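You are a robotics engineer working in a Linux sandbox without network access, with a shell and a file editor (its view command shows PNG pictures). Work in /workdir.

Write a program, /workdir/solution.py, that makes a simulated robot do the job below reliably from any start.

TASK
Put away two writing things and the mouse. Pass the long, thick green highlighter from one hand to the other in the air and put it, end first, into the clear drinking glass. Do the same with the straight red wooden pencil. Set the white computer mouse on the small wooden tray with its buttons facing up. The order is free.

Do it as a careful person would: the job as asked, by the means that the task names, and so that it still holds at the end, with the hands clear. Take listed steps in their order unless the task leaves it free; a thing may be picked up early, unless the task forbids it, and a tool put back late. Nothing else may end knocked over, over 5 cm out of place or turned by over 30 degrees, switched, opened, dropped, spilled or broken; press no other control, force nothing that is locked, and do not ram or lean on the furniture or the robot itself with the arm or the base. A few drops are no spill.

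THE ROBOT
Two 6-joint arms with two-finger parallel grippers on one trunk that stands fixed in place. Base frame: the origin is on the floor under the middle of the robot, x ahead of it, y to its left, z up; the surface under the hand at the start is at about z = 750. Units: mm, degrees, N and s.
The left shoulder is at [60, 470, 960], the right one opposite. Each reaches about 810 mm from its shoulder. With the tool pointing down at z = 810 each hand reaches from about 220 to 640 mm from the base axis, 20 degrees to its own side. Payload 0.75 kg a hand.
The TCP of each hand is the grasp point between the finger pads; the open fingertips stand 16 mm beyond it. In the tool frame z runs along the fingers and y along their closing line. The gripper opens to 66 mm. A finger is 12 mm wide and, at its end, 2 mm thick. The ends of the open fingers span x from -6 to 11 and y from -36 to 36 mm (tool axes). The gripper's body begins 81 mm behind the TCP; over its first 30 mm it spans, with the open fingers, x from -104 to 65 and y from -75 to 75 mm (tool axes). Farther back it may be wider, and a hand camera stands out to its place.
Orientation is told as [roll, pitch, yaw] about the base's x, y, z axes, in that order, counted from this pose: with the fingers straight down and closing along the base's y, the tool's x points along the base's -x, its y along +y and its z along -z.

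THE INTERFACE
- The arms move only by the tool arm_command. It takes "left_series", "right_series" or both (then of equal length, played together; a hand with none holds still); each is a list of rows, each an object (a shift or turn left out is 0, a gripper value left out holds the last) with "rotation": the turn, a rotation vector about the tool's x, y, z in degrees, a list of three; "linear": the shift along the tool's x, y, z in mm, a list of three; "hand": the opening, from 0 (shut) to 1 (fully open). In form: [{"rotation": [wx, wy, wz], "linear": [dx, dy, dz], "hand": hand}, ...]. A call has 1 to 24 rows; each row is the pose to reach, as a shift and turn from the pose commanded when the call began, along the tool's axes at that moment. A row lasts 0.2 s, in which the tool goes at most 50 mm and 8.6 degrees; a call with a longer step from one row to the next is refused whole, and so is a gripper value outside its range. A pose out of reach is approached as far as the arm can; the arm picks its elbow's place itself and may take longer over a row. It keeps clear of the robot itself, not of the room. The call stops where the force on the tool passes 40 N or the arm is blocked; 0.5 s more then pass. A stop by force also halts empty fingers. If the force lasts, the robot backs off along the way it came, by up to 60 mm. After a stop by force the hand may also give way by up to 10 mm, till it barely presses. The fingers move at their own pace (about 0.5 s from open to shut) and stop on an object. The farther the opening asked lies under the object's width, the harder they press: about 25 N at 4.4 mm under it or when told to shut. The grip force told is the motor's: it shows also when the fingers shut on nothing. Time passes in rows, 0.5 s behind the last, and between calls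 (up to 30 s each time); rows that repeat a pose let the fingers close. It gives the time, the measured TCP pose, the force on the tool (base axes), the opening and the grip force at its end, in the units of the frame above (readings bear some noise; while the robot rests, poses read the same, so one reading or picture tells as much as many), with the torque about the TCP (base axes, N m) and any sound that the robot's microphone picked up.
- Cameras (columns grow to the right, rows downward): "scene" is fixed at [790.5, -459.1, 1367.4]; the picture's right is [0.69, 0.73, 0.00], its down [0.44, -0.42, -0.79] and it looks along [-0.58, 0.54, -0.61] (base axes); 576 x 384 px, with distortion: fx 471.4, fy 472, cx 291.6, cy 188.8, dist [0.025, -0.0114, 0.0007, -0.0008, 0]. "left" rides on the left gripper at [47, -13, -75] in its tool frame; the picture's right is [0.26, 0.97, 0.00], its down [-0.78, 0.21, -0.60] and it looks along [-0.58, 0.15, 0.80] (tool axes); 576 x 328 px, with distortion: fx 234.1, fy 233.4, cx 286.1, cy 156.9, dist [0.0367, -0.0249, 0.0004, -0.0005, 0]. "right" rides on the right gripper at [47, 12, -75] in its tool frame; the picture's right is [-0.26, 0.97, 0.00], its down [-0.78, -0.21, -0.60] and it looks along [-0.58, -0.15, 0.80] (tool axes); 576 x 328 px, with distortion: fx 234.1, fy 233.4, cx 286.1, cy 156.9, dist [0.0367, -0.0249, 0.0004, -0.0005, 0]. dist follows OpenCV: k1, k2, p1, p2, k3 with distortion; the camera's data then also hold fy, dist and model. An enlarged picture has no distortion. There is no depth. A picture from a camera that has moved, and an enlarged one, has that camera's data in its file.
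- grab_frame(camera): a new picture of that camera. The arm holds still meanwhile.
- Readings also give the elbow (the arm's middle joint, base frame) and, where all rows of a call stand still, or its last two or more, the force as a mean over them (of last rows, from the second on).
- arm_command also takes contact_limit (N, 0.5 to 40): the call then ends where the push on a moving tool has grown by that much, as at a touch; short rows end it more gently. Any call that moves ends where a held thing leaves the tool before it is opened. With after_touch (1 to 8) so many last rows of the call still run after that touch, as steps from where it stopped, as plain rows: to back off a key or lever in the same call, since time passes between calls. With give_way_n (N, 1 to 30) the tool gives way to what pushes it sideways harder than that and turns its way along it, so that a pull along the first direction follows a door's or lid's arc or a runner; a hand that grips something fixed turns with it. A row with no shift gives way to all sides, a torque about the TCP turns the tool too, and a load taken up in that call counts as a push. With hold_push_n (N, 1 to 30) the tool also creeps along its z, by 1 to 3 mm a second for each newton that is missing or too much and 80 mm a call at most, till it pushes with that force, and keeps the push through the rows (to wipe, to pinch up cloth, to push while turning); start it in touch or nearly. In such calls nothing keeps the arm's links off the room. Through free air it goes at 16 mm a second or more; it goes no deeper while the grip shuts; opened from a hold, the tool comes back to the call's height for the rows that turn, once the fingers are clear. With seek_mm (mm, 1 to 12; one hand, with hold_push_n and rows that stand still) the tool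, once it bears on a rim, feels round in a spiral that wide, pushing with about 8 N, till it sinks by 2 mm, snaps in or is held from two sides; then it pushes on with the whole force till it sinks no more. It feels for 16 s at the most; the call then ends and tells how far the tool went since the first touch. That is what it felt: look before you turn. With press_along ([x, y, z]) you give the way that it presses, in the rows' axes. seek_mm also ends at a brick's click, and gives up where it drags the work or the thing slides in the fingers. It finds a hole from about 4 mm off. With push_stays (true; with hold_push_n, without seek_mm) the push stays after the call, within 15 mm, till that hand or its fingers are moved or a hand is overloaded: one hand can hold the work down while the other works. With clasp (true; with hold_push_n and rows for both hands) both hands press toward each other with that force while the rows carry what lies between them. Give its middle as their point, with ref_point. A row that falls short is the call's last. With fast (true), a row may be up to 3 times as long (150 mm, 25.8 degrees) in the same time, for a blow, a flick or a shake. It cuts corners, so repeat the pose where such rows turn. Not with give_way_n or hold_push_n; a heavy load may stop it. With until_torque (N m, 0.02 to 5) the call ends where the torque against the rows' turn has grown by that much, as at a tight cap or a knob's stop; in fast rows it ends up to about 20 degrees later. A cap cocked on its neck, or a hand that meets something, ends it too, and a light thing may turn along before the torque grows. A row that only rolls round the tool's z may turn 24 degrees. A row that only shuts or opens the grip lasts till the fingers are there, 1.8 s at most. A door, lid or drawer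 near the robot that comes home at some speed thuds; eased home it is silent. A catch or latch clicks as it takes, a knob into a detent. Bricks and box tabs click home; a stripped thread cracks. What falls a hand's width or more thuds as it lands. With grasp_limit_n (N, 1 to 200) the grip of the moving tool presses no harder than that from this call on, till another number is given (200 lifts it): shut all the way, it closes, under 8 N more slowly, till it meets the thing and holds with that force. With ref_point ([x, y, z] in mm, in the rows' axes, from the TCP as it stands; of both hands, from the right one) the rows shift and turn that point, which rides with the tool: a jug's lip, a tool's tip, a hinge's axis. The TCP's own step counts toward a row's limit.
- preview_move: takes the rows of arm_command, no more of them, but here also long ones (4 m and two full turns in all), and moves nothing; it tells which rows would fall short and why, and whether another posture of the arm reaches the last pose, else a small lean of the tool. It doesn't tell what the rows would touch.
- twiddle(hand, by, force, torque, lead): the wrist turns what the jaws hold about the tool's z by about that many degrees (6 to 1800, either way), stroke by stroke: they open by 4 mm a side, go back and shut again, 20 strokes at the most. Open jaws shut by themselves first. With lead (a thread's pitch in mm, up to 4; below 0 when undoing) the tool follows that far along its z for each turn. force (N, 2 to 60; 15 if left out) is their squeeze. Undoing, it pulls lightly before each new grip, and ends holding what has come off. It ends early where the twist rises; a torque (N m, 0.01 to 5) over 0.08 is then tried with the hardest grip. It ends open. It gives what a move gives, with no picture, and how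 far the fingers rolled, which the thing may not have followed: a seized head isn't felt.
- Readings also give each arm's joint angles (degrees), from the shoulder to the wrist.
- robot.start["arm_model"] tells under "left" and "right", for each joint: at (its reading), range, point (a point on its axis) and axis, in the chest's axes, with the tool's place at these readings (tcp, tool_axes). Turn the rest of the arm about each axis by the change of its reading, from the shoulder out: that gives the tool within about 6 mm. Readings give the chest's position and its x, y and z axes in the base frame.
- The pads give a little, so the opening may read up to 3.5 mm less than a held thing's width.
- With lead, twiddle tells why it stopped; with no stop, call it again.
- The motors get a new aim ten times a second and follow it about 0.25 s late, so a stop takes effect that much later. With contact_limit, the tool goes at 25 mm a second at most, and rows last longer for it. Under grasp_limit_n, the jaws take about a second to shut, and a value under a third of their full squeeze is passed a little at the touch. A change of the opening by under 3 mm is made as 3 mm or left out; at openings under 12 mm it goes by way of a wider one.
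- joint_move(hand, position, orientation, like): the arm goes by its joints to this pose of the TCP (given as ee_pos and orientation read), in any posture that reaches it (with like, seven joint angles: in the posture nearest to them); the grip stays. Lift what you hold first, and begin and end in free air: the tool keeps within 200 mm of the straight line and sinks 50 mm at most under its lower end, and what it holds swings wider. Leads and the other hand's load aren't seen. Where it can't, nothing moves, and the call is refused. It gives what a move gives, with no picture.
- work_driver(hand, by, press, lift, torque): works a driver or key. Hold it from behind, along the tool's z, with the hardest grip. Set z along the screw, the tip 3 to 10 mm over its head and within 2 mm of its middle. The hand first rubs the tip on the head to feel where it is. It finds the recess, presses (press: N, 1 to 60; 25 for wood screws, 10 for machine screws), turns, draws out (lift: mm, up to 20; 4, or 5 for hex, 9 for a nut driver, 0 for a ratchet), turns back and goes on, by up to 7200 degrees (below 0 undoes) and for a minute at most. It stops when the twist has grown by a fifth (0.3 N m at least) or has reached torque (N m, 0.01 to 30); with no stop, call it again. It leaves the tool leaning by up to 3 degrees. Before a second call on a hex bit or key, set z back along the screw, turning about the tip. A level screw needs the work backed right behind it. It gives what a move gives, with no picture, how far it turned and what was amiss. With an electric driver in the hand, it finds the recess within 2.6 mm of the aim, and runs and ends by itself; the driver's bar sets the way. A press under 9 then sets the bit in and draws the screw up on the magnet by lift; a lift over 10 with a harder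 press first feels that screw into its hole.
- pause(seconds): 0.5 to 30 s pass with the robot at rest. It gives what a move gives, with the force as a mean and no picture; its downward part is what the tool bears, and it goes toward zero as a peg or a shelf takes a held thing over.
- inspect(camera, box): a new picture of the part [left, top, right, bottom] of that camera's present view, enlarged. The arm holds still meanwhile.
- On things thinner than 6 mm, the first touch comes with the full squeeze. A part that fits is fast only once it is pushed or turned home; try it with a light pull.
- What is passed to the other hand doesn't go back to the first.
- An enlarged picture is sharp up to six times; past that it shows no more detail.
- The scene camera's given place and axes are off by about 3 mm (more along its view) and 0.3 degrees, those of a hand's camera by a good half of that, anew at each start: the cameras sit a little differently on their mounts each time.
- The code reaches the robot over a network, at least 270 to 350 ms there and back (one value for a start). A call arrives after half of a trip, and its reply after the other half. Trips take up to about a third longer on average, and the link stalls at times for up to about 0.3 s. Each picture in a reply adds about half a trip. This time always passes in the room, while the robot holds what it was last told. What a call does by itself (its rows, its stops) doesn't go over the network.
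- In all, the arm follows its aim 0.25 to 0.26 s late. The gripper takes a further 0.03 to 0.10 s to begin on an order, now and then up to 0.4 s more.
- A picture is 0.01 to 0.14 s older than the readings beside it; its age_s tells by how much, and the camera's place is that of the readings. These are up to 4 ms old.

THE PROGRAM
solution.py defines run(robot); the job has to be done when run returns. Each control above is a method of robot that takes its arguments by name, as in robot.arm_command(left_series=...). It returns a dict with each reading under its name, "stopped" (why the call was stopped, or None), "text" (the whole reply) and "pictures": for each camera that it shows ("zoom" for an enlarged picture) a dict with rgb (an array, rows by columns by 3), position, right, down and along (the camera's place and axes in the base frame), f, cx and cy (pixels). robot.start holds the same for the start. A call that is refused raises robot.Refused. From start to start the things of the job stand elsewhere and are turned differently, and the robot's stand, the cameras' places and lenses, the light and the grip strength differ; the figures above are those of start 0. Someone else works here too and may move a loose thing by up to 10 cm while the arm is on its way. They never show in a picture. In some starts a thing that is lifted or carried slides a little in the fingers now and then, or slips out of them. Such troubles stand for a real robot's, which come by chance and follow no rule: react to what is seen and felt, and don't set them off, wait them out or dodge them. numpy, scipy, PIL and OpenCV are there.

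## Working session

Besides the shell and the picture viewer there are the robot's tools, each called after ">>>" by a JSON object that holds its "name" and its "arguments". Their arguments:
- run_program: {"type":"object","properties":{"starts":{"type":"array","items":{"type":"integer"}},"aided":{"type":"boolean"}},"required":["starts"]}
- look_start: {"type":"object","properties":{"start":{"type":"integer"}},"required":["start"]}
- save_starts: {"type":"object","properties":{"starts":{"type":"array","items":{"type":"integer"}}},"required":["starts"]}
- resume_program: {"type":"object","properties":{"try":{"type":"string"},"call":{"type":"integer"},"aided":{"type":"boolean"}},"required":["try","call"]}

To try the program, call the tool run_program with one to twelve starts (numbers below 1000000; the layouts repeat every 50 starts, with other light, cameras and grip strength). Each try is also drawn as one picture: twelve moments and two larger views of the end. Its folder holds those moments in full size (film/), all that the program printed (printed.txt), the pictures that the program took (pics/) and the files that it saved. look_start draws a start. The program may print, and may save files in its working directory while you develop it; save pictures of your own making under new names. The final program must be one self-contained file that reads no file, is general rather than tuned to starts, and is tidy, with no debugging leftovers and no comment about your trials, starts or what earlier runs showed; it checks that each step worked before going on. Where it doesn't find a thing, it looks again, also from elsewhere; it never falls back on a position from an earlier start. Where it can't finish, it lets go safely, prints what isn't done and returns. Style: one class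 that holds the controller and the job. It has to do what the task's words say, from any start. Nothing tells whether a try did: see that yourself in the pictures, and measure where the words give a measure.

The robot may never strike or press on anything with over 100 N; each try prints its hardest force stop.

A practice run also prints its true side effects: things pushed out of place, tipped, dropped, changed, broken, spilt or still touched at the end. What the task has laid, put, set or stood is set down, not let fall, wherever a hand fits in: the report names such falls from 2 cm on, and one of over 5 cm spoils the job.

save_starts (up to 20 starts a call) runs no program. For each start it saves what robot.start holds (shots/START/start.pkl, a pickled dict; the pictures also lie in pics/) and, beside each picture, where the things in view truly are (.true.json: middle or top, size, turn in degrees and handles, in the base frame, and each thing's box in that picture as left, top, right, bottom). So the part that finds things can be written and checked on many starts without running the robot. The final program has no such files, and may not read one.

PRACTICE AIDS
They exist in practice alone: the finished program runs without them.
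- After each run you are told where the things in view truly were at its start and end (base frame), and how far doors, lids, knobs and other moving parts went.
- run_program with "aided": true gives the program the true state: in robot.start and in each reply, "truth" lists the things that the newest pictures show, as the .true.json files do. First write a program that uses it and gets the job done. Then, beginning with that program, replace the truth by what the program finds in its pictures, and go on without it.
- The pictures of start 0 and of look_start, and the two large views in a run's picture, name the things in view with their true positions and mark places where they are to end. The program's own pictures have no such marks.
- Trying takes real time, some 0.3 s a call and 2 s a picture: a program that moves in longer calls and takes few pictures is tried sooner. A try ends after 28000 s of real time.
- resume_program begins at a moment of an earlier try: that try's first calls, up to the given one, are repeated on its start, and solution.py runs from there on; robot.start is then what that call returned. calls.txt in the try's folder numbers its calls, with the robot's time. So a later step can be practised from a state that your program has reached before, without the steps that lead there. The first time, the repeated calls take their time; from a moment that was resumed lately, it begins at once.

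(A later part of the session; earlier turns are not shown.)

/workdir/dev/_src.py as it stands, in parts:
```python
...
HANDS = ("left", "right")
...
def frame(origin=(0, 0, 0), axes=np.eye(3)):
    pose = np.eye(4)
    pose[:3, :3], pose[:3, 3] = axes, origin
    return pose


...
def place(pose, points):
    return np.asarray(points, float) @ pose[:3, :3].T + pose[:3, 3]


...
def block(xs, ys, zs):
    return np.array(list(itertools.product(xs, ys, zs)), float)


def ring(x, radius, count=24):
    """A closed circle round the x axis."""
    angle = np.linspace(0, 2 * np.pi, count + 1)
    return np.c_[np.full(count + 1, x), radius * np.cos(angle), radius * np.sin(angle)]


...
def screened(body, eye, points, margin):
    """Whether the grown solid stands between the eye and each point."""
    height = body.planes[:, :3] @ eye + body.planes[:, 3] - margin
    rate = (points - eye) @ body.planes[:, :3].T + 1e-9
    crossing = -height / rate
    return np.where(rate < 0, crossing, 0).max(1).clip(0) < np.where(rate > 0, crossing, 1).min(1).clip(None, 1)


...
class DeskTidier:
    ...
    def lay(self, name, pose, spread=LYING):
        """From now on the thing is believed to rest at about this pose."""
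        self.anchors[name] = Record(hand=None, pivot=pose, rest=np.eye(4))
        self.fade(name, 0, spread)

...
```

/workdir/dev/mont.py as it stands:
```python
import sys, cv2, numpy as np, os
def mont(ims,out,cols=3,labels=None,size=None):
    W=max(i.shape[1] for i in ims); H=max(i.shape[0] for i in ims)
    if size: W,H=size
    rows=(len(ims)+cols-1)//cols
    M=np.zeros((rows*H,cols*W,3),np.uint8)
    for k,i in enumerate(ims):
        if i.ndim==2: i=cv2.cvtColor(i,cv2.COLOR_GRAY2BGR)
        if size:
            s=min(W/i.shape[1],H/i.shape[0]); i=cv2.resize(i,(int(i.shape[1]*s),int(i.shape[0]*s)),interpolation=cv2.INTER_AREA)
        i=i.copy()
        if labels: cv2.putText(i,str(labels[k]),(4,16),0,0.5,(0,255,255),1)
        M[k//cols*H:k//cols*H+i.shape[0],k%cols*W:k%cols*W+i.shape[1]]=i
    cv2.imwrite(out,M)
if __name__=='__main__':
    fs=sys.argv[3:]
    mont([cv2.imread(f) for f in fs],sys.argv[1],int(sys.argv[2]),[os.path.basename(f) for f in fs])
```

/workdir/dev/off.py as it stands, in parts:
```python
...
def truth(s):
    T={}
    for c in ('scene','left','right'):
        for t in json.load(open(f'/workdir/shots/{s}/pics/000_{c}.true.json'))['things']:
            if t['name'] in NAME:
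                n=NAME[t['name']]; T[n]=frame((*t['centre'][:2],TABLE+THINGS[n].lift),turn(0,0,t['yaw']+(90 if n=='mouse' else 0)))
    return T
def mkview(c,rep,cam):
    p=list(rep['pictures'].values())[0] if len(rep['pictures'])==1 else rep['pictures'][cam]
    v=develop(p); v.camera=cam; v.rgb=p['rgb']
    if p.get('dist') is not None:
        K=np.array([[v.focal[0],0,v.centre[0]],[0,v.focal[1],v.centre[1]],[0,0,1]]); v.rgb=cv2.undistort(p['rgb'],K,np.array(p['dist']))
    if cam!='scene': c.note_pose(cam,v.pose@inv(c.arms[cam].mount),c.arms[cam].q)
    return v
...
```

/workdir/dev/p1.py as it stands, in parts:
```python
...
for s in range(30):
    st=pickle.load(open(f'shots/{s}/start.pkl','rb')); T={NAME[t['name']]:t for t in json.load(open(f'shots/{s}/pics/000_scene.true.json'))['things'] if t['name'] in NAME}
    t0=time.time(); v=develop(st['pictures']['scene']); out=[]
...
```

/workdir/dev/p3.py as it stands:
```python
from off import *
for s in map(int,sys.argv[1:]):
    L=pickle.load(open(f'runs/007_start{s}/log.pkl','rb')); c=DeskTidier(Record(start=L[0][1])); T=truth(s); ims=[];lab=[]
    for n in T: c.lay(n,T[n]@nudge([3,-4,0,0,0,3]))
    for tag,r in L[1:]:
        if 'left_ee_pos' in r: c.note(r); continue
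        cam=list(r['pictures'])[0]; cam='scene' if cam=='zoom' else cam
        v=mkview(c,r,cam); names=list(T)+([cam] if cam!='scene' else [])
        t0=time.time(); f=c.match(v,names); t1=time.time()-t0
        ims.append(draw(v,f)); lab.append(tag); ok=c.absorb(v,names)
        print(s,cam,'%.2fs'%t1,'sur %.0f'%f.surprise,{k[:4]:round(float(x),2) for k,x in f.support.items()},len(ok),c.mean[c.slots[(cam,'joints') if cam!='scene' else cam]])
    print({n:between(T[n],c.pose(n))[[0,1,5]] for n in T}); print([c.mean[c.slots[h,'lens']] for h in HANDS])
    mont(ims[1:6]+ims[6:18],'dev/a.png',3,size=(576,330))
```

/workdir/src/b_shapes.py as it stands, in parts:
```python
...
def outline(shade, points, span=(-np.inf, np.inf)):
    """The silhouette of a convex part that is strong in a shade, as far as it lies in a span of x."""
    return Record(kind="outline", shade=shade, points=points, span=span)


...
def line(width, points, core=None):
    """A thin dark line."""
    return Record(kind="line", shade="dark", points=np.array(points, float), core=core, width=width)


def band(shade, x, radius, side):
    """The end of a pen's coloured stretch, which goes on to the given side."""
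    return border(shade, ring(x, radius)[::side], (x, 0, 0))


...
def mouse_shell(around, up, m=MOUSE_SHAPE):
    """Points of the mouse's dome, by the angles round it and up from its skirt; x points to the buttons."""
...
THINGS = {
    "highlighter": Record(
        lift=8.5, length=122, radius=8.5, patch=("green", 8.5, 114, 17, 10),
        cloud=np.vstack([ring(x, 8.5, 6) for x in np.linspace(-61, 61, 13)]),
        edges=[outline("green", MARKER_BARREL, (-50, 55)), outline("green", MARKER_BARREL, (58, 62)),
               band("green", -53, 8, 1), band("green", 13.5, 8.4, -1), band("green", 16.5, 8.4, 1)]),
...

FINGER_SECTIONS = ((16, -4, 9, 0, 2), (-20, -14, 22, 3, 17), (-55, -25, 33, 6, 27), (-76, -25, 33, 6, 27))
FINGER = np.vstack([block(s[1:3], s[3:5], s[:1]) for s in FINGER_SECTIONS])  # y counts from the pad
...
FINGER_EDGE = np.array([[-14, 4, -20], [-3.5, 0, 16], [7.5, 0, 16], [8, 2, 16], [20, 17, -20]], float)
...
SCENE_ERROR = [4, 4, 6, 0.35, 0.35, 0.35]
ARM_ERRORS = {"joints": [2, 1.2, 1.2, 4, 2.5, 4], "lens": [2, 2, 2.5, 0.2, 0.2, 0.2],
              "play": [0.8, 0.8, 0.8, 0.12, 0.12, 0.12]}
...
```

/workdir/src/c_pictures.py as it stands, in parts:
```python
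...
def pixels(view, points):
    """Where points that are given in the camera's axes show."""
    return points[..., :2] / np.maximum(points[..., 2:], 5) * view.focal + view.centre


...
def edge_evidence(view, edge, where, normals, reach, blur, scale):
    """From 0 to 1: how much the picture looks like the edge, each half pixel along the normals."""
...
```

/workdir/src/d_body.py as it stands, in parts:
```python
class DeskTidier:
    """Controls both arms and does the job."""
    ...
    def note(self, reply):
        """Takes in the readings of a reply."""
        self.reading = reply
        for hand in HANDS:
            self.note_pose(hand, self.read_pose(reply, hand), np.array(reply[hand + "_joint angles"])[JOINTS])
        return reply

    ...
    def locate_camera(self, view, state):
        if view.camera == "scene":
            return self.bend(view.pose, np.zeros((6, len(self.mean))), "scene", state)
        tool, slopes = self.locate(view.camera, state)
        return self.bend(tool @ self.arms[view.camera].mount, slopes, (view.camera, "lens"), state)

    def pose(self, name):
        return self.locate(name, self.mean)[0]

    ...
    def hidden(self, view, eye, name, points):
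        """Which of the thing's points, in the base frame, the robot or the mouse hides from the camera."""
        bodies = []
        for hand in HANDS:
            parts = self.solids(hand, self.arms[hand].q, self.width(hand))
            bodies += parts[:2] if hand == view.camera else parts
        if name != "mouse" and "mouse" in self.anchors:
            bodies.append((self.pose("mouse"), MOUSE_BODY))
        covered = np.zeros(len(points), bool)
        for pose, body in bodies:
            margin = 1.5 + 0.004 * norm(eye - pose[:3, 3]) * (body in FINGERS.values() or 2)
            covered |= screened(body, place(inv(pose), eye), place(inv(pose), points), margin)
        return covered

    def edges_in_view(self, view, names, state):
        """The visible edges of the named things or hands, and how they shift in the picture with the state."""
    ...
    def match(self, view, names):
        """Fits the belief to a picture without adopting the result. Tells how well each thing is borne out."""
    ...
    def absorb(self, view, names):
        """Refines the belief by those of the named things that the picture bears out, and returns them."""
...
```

View /workdir/dev/a.png

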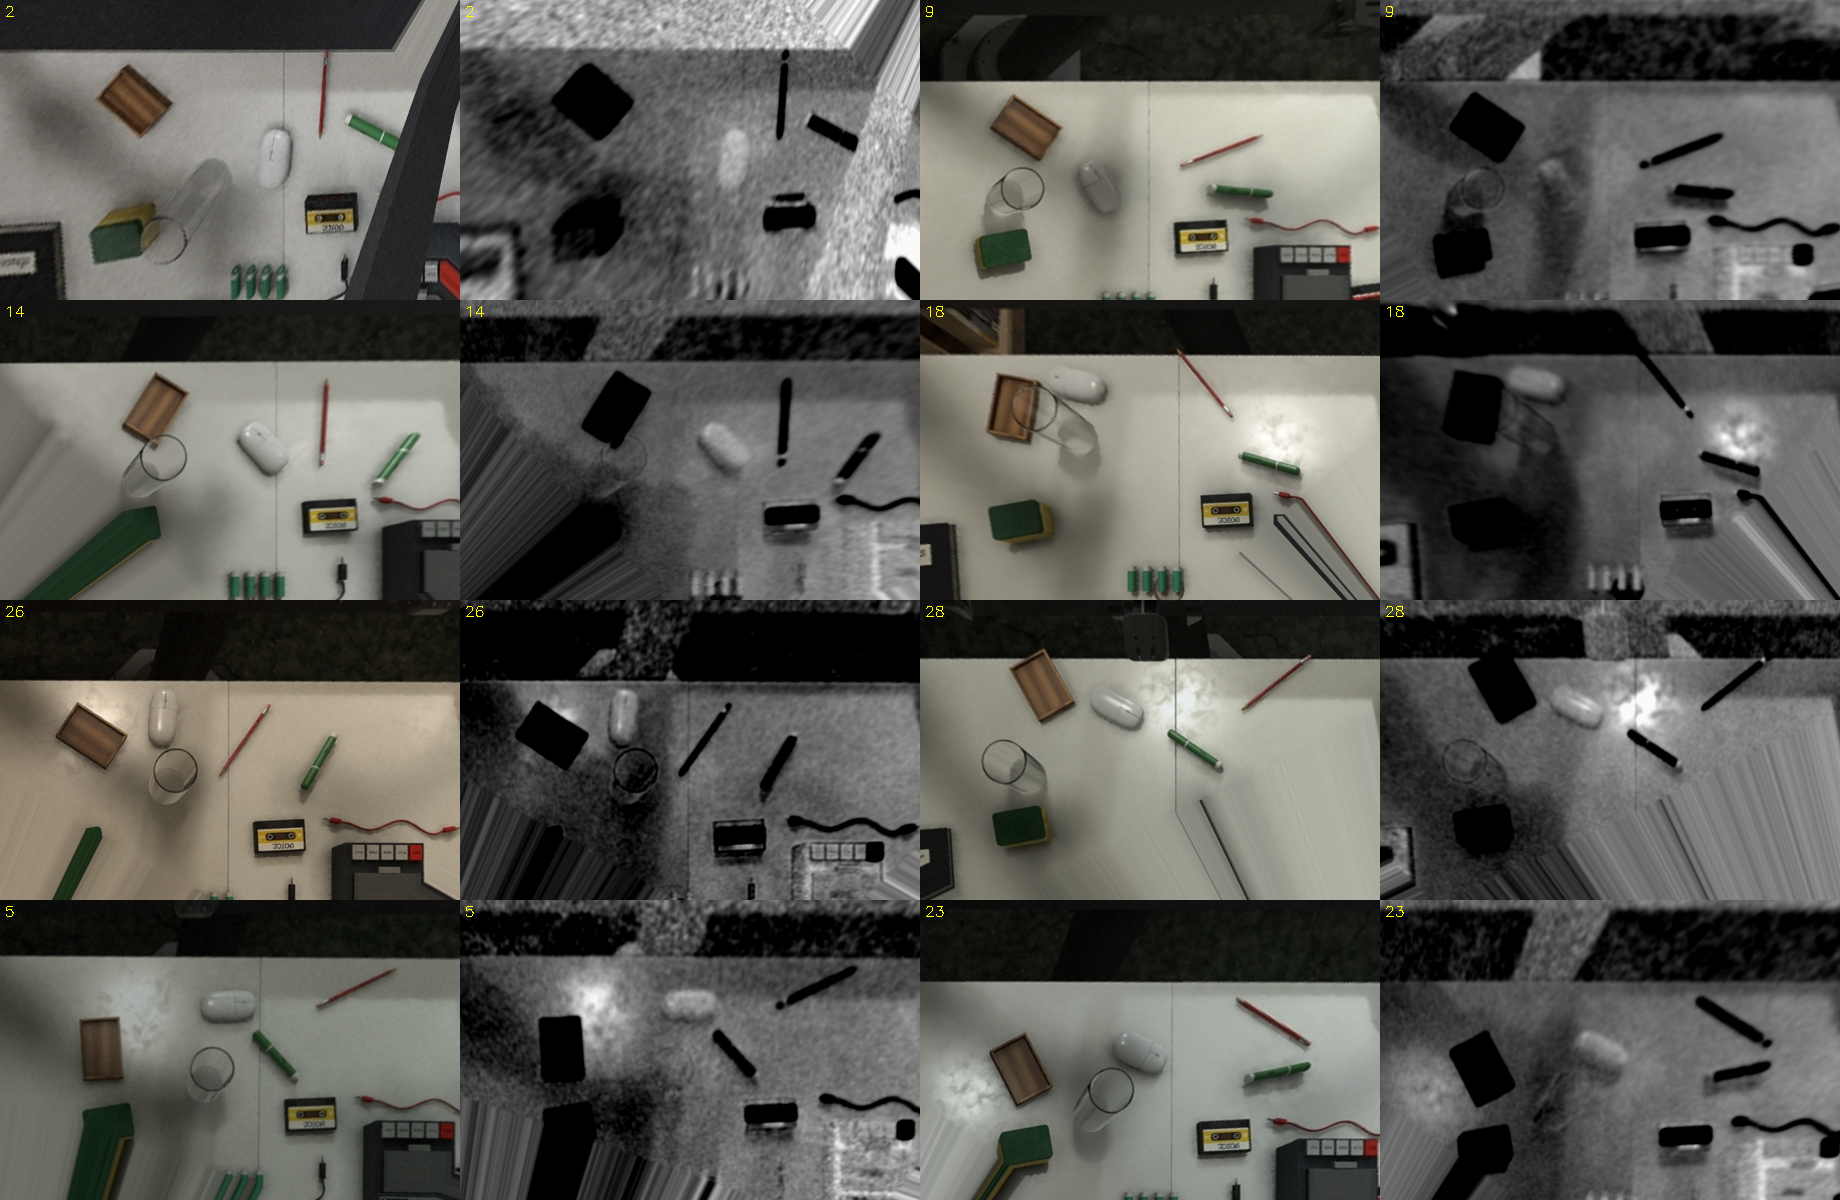

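```bash
cd /workdir; python3 - <<'E'
s=open('src/d_body.py').read()
s=s.replace('''            margin = 1.5 + 0.004 * norm(eye - pose[:3, 3]) * (body in FINGERS.values() or 2)
            covered |= screened(body, place(inv(pose), eye), place(inv(pose), points), margin)
''','''            own_eye, own_points = place(inv(pose), eye), place(inv(pose), points)
            covered |= screened(body, own_eye, own_points, 1 + 0.006 * norm(own_eye - body.corners.mean(0)))
''')
open('src/d_body.py','w').write(s)
E
python3 dev/p3.py 1
```

```text
1 scene 0.17s sur 8 {'mous': 0.97, 'glas': 0.93, 'tray': 1.0, 'penc': 0.66, 'high': 0.65} 4 [ 0.36  1.52 -1.79 -0.25 -0.01  0.08]
1 scene 0.13s sur 6 {'mous': 0.83, 'penc': 0.56, 'high': 0.66} 2 [ 0.52  1.91 -2.15 -0.24 -0.04  0.15]
1 scene 0.20s sur 4 {'glas': 1.0, 'mous': 0.66, 'penc': 0.69, 'high': 0.68} 4 [-0.03  1.34 -0.13 -0.29 -0.02  0.03]
1 scene 0.14s sur 4 {'tray': 1.0, 'mous': 0.65, 'penc': 0.75, 'glas': 1.0} 4 [ 0.34  0.57 -2.1  -0.3  -0.06  0.14]
1 scene 0.14s sur 1 {'glas': 1.0, 'mous': 0.61, 'penc': 0.69, 'high': 1.0} 3 [ 0.45 -0.17 -2.57 -0.34 -0.07  0.16]
1 scene 0.08s sur 1 {'tray': 1.0, 'glas': 1.0} 2 [ 0.58  0.58 -1.71 -0.3  -0.07  0.19]
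1 right 0.17s sur 2 {'mous': 0.92, 'glas': 1.0, 'penc': 0.75, 'righ': 0.64, 'high': 0.64} 5 [ 0.09 -0.23 -0.54 -0.1   0.25 -2.4 ]
1 right 0.15s sur 10 {'mous': 0.9, 'glas': 0.85, 'penc': 0.64, 'righ': 0.69, 'high': 0.54} 4 [ 0.11 -0.57  0.56  0.06 -0.74 -2.16]
1 right 0.14s sur 3 {'mous': 1.0, 'glas': 0.77, 'tray': 1.0, 'penc': 0.7, 'righ': 0.73} 5 [ 0.32 -0.54  0.47 -0.09 -0.93 -1.71]
1 right 0.15s sur 5 {'mous': 0.89, 'glas': 1.0, 'tray': 1.0, 'penc': 0.81, 'righ': 0.72} 5 [ 0.41 -0.5   0.45 -0.15 -0.89 -1.55]
1 right 0.16s sur 4 {'mous': 1.0, 'glas': 1.0, 'tray': 1.0, 'penc': 0.59, 'righ': 0.74} 4 [ 0.39 -0.55  0.47 -0.14 -0.9  -1.56]
1 right 0.12s sur 4 {'mous': 0.76, 'glas': 0.84, 'tray': 1.0, 'penc': 0.78, 'righ': 0.71} 5 [ 0.35 -0.46  0.36 -0.09 -0.85 -1.55]
1 left 0.15s sur 3 {'mous': 0.84, 'glas': 0.59, 'left': 0.61, 'tray': 0.96, 'penc': 0.76} 3 [-1.54 -0.55  0.81  3.45 -0.22  1.67]
1 left 0.15s sur 5 {'mous': 0.87, 'glas': 0.68, 'left': 0.75, 'tray': 0.88, 'penc': 0.73} 5 [-1.41 -0.61  0.55  2.86  0.04  1.77]
1 left 0.15s sur 8 {'mous': 0.97, 'glas': 0.5, 'left': 0.7, 'penc': 0.74, 'high': 0.72} 4 [-1.42 -0.35  0.3   2.77  0.03  1.48]
1 left 0.13s sur 5 {'mous': 0.97, 'glas': 1.0, 'left': 0.75, 'penc': 0.81, 'high': 1.0} 5 [-1.45 -0.43  0.29  2.82  0.06  1.4 ]
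1 left 0.15s sur 8 {'mous': 0.91, 'left': 0.8, 'tray': 1.0, 'penc': 0.73, 'high': 0.67} 5 [-1.51 -0.44  0.25  2.87  0.06  1.28]
1 left 0.13s sur 5 {'mous': 0.77, 'glas': 0.96, 'left': 0.76, 'penc': 0.71, 'high': 1.0} 5 [-1.46 -0.34  0.1   2.89  0.07  1.3 ]
1 scene 0.15s sur 0 {'mous': 0.99, 'glas': 0.9, 'tray': 1.0, 'penc': 0.66, 'high': 0.6} 4 [-6.13 -2.38 -6.22 -0.48  0.27  0.19]
{'highlighter': array([4.2 , 0.73, 0.53]), 'glass': array([ 0.39, -2.85,  1.84]), 'pencil': array([-3.52, -0.21,  0.37]), 'mouse': array([-0.44,  0.48, -0.58]), 'tray': array([-3.8 ,  0.12, -0.16])}
[array([-1.4 ,  0.7 , -0.59,  0.01,  0.02, -0.01]), array([-0.08, -0.33, -3.13, -0.01,  0.07,  0.04])]
```

View /workdir/dev/a.png

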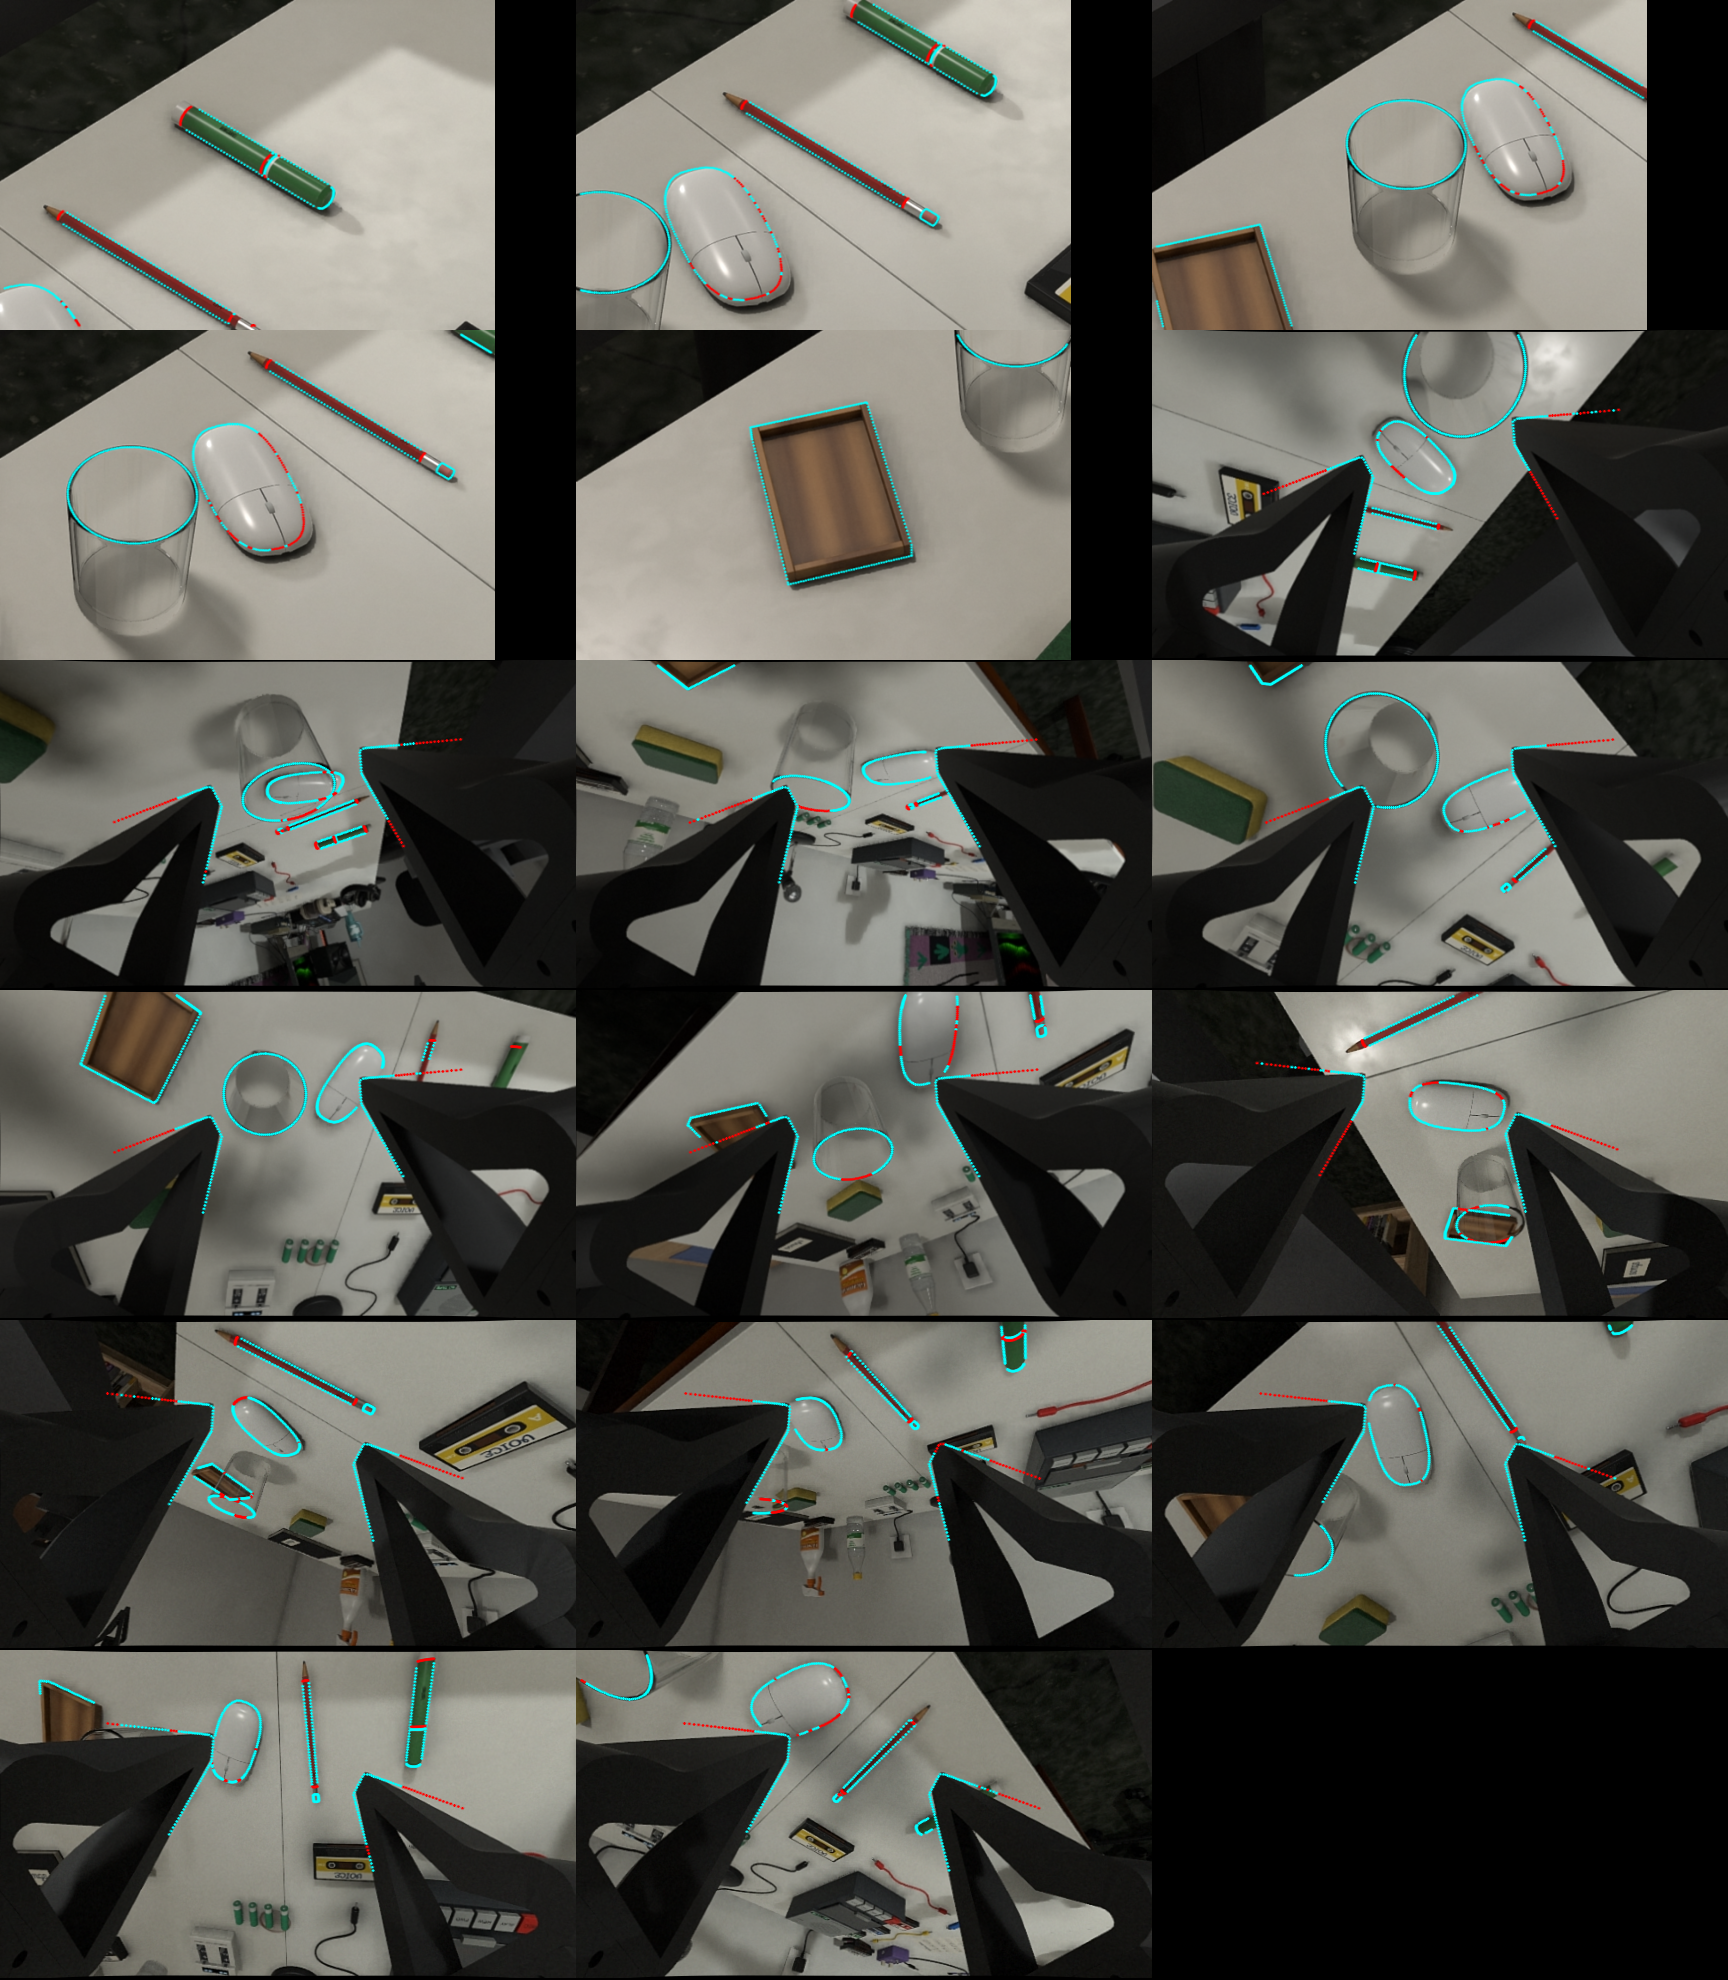

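```bash
cd /workdir; sed -i 's/return border(shade, ring(x, radius)\[::side\], (x, 0, 0))/return border(shade, ring(x, radius)[::-side], (x, 0, 0))/' src/b_shapes.py
cat > dev/fing.py <<'E'
from off import *
from scipy.optimize import least_squares
# measure finger outlines in all start pictures, fit the polyline with a lens shift per picture
def edges(th,w):
    P=np.array([[th[0],th[1],-10],[th[2],th[3],16],[th[4],th[3],16],[th[4]+.3,th[5],16],[th[6],th[7],-10]])+[0,w/2,0]
    return [P,P[::-1]*[1,-1,1]]
th=np.array([-11,3,-3.5,0,7.5,2,14,13.]); D=[]
for s in range(30):
    st=pickle.load(open(f'shots/{s}/start.pkl','rb')); c=DeskTidier(Record(start=st))
    for h in HANDS:
        v=mkview(c,st,h); D.append([s,h,v,c.arms[h].mount,np.zeros(3),None])
import off
for it in range(4):
    off.FINGER_EDGE[:]=edges(th,0)[0]
    for d in D:
        s,h,v,M,sh,_=d
        st=pickle.load(open(f'shots/{s}/start.pkl','rb')); c=DeskTidier(Record(start=st))
        f=c.match(v,[h]); pts=[]
        for k,e in enumerate(f.edges):
            r=8 if it<2 else 4
            ev=edge_evidence(v,e.edge,e.where,e.normals,r,.8,e.scale); j=ev.argmax(1); ok=(ev.max(1)>.75)&(j>0)&(j<4*r)
            w=(ev/(1-ev))**4; m=w@np.linspace(-r,r,ev.shape[1])/(w.sum(1)+1e-9)
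            pts.append((e.where+m[:,None]*e.normals)[ok])
        d[5]=pts
    def res1(th,d,sh):
        out=[]
        for P,U in zip(edges(th,66),d[5]):
            F=pixels(d[2],place(inv(d[3]@frame(sh)),P)); A=F[:-1];B=np.diff(F,axis=0)
            t=(((U[:,None]-A)*B).sum(2)/(B*B).sum(1)).clip(0,1); E=U[:,None]-A-t[...,None]*B; k=norm(E,axis=2).argmin(1)
            N=B[:,::-1]*[1,-1]/norm(B,axis=1)[:,None]; out.append((E[np.arange(len(U)),k]*N[k]).sum(1))
        return np.concatenate(out)
    def f(x): return np.concatenate([res1(x[:8],d,x[8+3*i:11+3*i])*.5 for i,d in enumerate(D)]+[x[8:]/2,[(x[3]-0)/1]])
    from scipy.sparse import lil_matrix
    ns=[len(res1(th,d,np.zeros(3))) for d in D]; S=lil_matrix((sum(ns)+181,188)); S[:,:8]=1; o=0
    for i,n in enumerate(ns): S[o:o+n,8+3*i:11+3*i]=1; o+=n
    for i in range(180): S[o+i,8+i]=1
    r=least_squares(f,np.r_[th,np.zeros(180)],jac_sparsity=S,loss='soft_l1',max_nfev=25); th=r.x[:8]; sh=r.x[8:].reshape(-1,3)
    print(th,'mad px',np.median(np.abs(r.fun[:o]))*2,'shift mean',sh[0::2].mean(0),sh[1::2].mean(0),'sd',sh.std(0),np.abs(sh).max(0))
E
python3 dev/fing.py
```

```text
[-10.41   2.31  -1.35  -0.1    8.07   1.37  13.1   14.51] mad px 0.12283424042435909 shift mean [ 0.13 -0.09  0.51] [-0.16  0.11 -0.15] sd [1.06 1.13 2.24] [2.82 2.32 6.25]
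[-10.37   2.29  -1.33  -0.1    8.05   1.44  13.17  14.24] mad px 0.12600237951698037 shift mean [ 0.13 -0.1   0.51] [-0.16  0.12 -0.16] sd [1.06 1.13 2.24] [2.83 2.32 6.19]
[-10.39   2.3   -1.34  -0.1    8.05   1.44  13.2   14.12] mad px 0.1216784227385633 shift mean [ 0.13 -0.1   0.52] [-0.16  0.12 -0.16] sd [1.06 1.13 2.24] [2.83 2.3  6.22]
[-10.39   2.31  -1.34  -0.1    8.05   1.43  13.2   14.14] mad px 0.12265636645524094 shift mean [ 0.13 -0.1   0.51] [-0.16  0.12 -0.16] sd [1.06 1.13 2.24] [2.83 2.3  6.22]
```

```bash
cd /workdir; python3 - <<'E'
s=open('src/b_shapes.py').read()
import re
s=re.sub(r'FINGER_EDGE = .*','FINGER_EDGE = np.array([[-10.4, 2.3, -10], [-1.3, -0.1, 16], [8, -0.1, 16], [8.3, 1.4, 16], [13.2, 14.1, -10]])',s)
s=s.replace('((16, -4, 9, 0, 2), (-20, -14, 22, 3, 17),','((16, -3, 9, 0, 2), (-15, -13, 18, 2, 17),')
s=s.replace('"lens": [2, 2, 2.5, 0.2, 0.2, 0.2]','"lens": [1.3, 1.3, 2.5, 0.2, 0.2, 0.2]')
open('src/b_shapes.py','w').write(s)
E
cat > dev/shape.py <<'E'
from off import *
import off
from scipy.optimize import least_squares
from scipy.sparse import lil_matrix
from scipy.spatial import cKDTree
def build(n,t):
    if n=='mouse':
        S=mouse_shell(np.arange(0,360,10),np.arange(0,90,12),t); return [outline('blue',S,sp) for sp in((-70,-35),(-35,35),(35,70))]
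    if n=='highlighter':
        B=np.vstack([ring(t[0],t[4]),ring(t[3]-t[6],t[5]),ring(t[3]-t[6]*.3,t[5]-t[6]*.3),ring(t[3],t[5]-t[6])])
        return [outline('green',B,(-50,54)),outline('green',B,(57,70)),band('green',t[0],t[4],1),band('green',t[1],t[5],-1),band('green',t[2],t[5],1)]
    if n=='pencil':
        return [outline('red',np.vstack([ring(t[0],t[2]),ring(t[1],t[2])]),(-61,66)),outline('red',np.vstack([ring(t[3],t[5]),ring(t[4],t[5])])),band('red',t[0],t[2],1),band('red',t[1],t[2],-1)]
    if n=='tray': return [outline('brown',block((-t[0],t[0]),(-t[1],t[1]),(t[2],t[3])),sp) for sp in((-69,-59),(-59,59),(59,69))]
    if n=='glass':
        G=ring(t[0],t[1],48)[:,[1,2,0]]; return [line(2.5,G[s:s+17]) for s in(0,16,32)]
TH={'mouse':[57,30,3,2.3,4.5,16.5,0,0],'highlighter':[-53,13.5,16.5,61,8,8.4,4],'pencil':[-63.5,69,3.8,-86,-77,3.6],'tray':[60,40,0,12],'glass':[91.5,39]}
SD={'mouse':[3,3,1,1,3,3,.3,.3],'highlighter':[3]*4+[1,1,2],'pencil':[3,3,1,3,3,1],'tray':[1,1,1,1],'glass':[1,1]}
TH={k:np.array(v,float) for k,v in TH.items()}; TH0=dict(TH)
for it in range(3):
    for n in TH: THINGS[n].edges=build(n,TH[n])
    D={n:[] for n in TH}; sur=[]
    for s in (1,2,3,5,6,7):
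        L=pickle.load(open(f'runs/007_start{s}/log.pkl','rb')); c=DeskTidier(Record(start=L[0][1])); T=truth(s)
        for n in T: c.lay(n,T[n],[.35,.35,.05,.05,.05,.35])
        for tag,r in L[1:]:
            if 'left_ee_pos' in r: c.note(r); continue
            if tag=='scene': continue
            cam=list(r['pictures'])[0]; cam='scene' if cam=='zoom' else cam
            v=mkview(c,r,cam); names=list(T)+([cam] if cam!='scene' else [])
            ok=c.absorb(v,names); C=c.locate_camera(v,c.mean)[0]
            for n in T:
                E=c.edges_in_view(v,[n],c.mean); pts=[]
                if not E or E[0].scale<.8: continue
                for e in E:
                    r_=int(3+2*e.scale*(it==0)); ev=edge_evidence(v,e.edge,e.where,e.normals,r_,.8,e.scale); j=ev.argmax(1); good=(ev.max(1)>.45)&(j>0)&(j<4*r_)
                    w=(ev/(1-ev))**4; m=w@np.linspace(-r_,r_,ev.shape[1])/(w.sum(1)+1e-9)
                    pts.append(([k for k,x in enumerate(THINGS[n].edges) if x is e.edge][0],(e.where+m[:,None]*e.normals)[good],e.scale))
                D[n].append((Record(focal=v.focal,centre=v.centre,size=v.size),inv(C)@c.pose(n),pts))
    for n in TH:
        def res(t):
            Es=build(n,t); out=[]
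            for v,M,pts in D[n]:
                for k,U,sc in pts:
                    P=Es[k].points; F=pixels(v,place(M,P))
                    if Es[k].kind=='outline': o=cv2.convexHull(F.astype(np.float32),returnPoints=False)[:,0]; F=F[np.r_[o,o[0]]]
                    if Es[k].kind=='border':
                        X=place(M,P); fa=X-place(M,Es[k].core); vis=((fa*X).sum(1)<0); vis=vis[:-1]|vis[1:]
                    else: vis=np.ones(len(F)-1,bool)
                    A=F[:-1][vis];B=np.diff(F,axis=0)[vis]
                    tt=(((U[:,None]-A)*B).sum(2)/((B*B).sum(1)+1e-9)).clip(0,1); E=U[:,None]-A-tt[...,None]*B; kk=norm(E,axis=2).argmin(1)
                    N=B[:,::-1]*[1,-1]/(norm(B,axis=1)[:,None]+1e-9); out.append((E[np.arange(len(U)),kk]*N[kk]).sum(1)/(.5+.25*sc))
            return np.r_[np.concatenate(out)*.5,(t-TH0[n])/SD[n]]
        r=least_squares(res,TH[n],loss='soft_l1',f_scale=.5,x_scale=SD[n],diff_step=None,max_nfev=12); TH[n]=r.x
        print(it,n,len(D[n]),r.x,'mad',np.median(np.abs(r.fun))*2)
E
time python3 dev/shape.py
```

```text
0 mouse 68 [55.56 28.01  3.27  4.89  3.44 11.37 -0.05  0.01] mad 0.8324224246631804
0 highlighter 38 [-53.76  13.77  17.72  59.5    7.31   8.11   3.76] mad 0.6078901264999059
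0 pencil 54 [-62.91  71.69   3.08 -85.75 -77.11   3.41] mad 0.39990983588859796
0 tray 39 [59.62 39.6   0.44 11.48] mad 0.37785466447827065
0 glass 64 [91.51 38.99] mad 0.4662241473507953
1 mouse 67 [55.27 27.69  3.31  4.98  3.24 11.89 -0.09  0.  ] mad 0.6941950219964117
1 highlighter 38 [-54.09  14.22  17.8   59.52   7.29   7.99   3.63] mad 0.38828277127795574
1 pencil 54 [-63.01  72.08   3.06 -85.78 -77.26   3.48] mad 0.33957616249320216
1 tray 39 [59.53 39.54  0.37 11.44] mad 0.3128777887830097
1 glass 63 [91.52 38.95] mad 0.44419667647714667
2 mouse 67 [55.15 27.55  3.32  5.14  3.14 12.04 -0.1   0.  ] mad 0.7302306802435885
2 highlighter 37 [-54.13  14.31  17.89  59.63   7.29   7.98   3.61] mad 0.3789699986836183
2 pencil 54 [-63.    72.3    3.06 -85.81 -77.27   3.47] mad 0.34349137557235077
2 tray 39 [59.55 39.54  0.32 11.42] mad 0.32239184294922807
2 glass 63 [91.53 38.93] mad 0.4415084565938728
real	1m7.281s
user	2m10.027s
sys	0m0.184s
```

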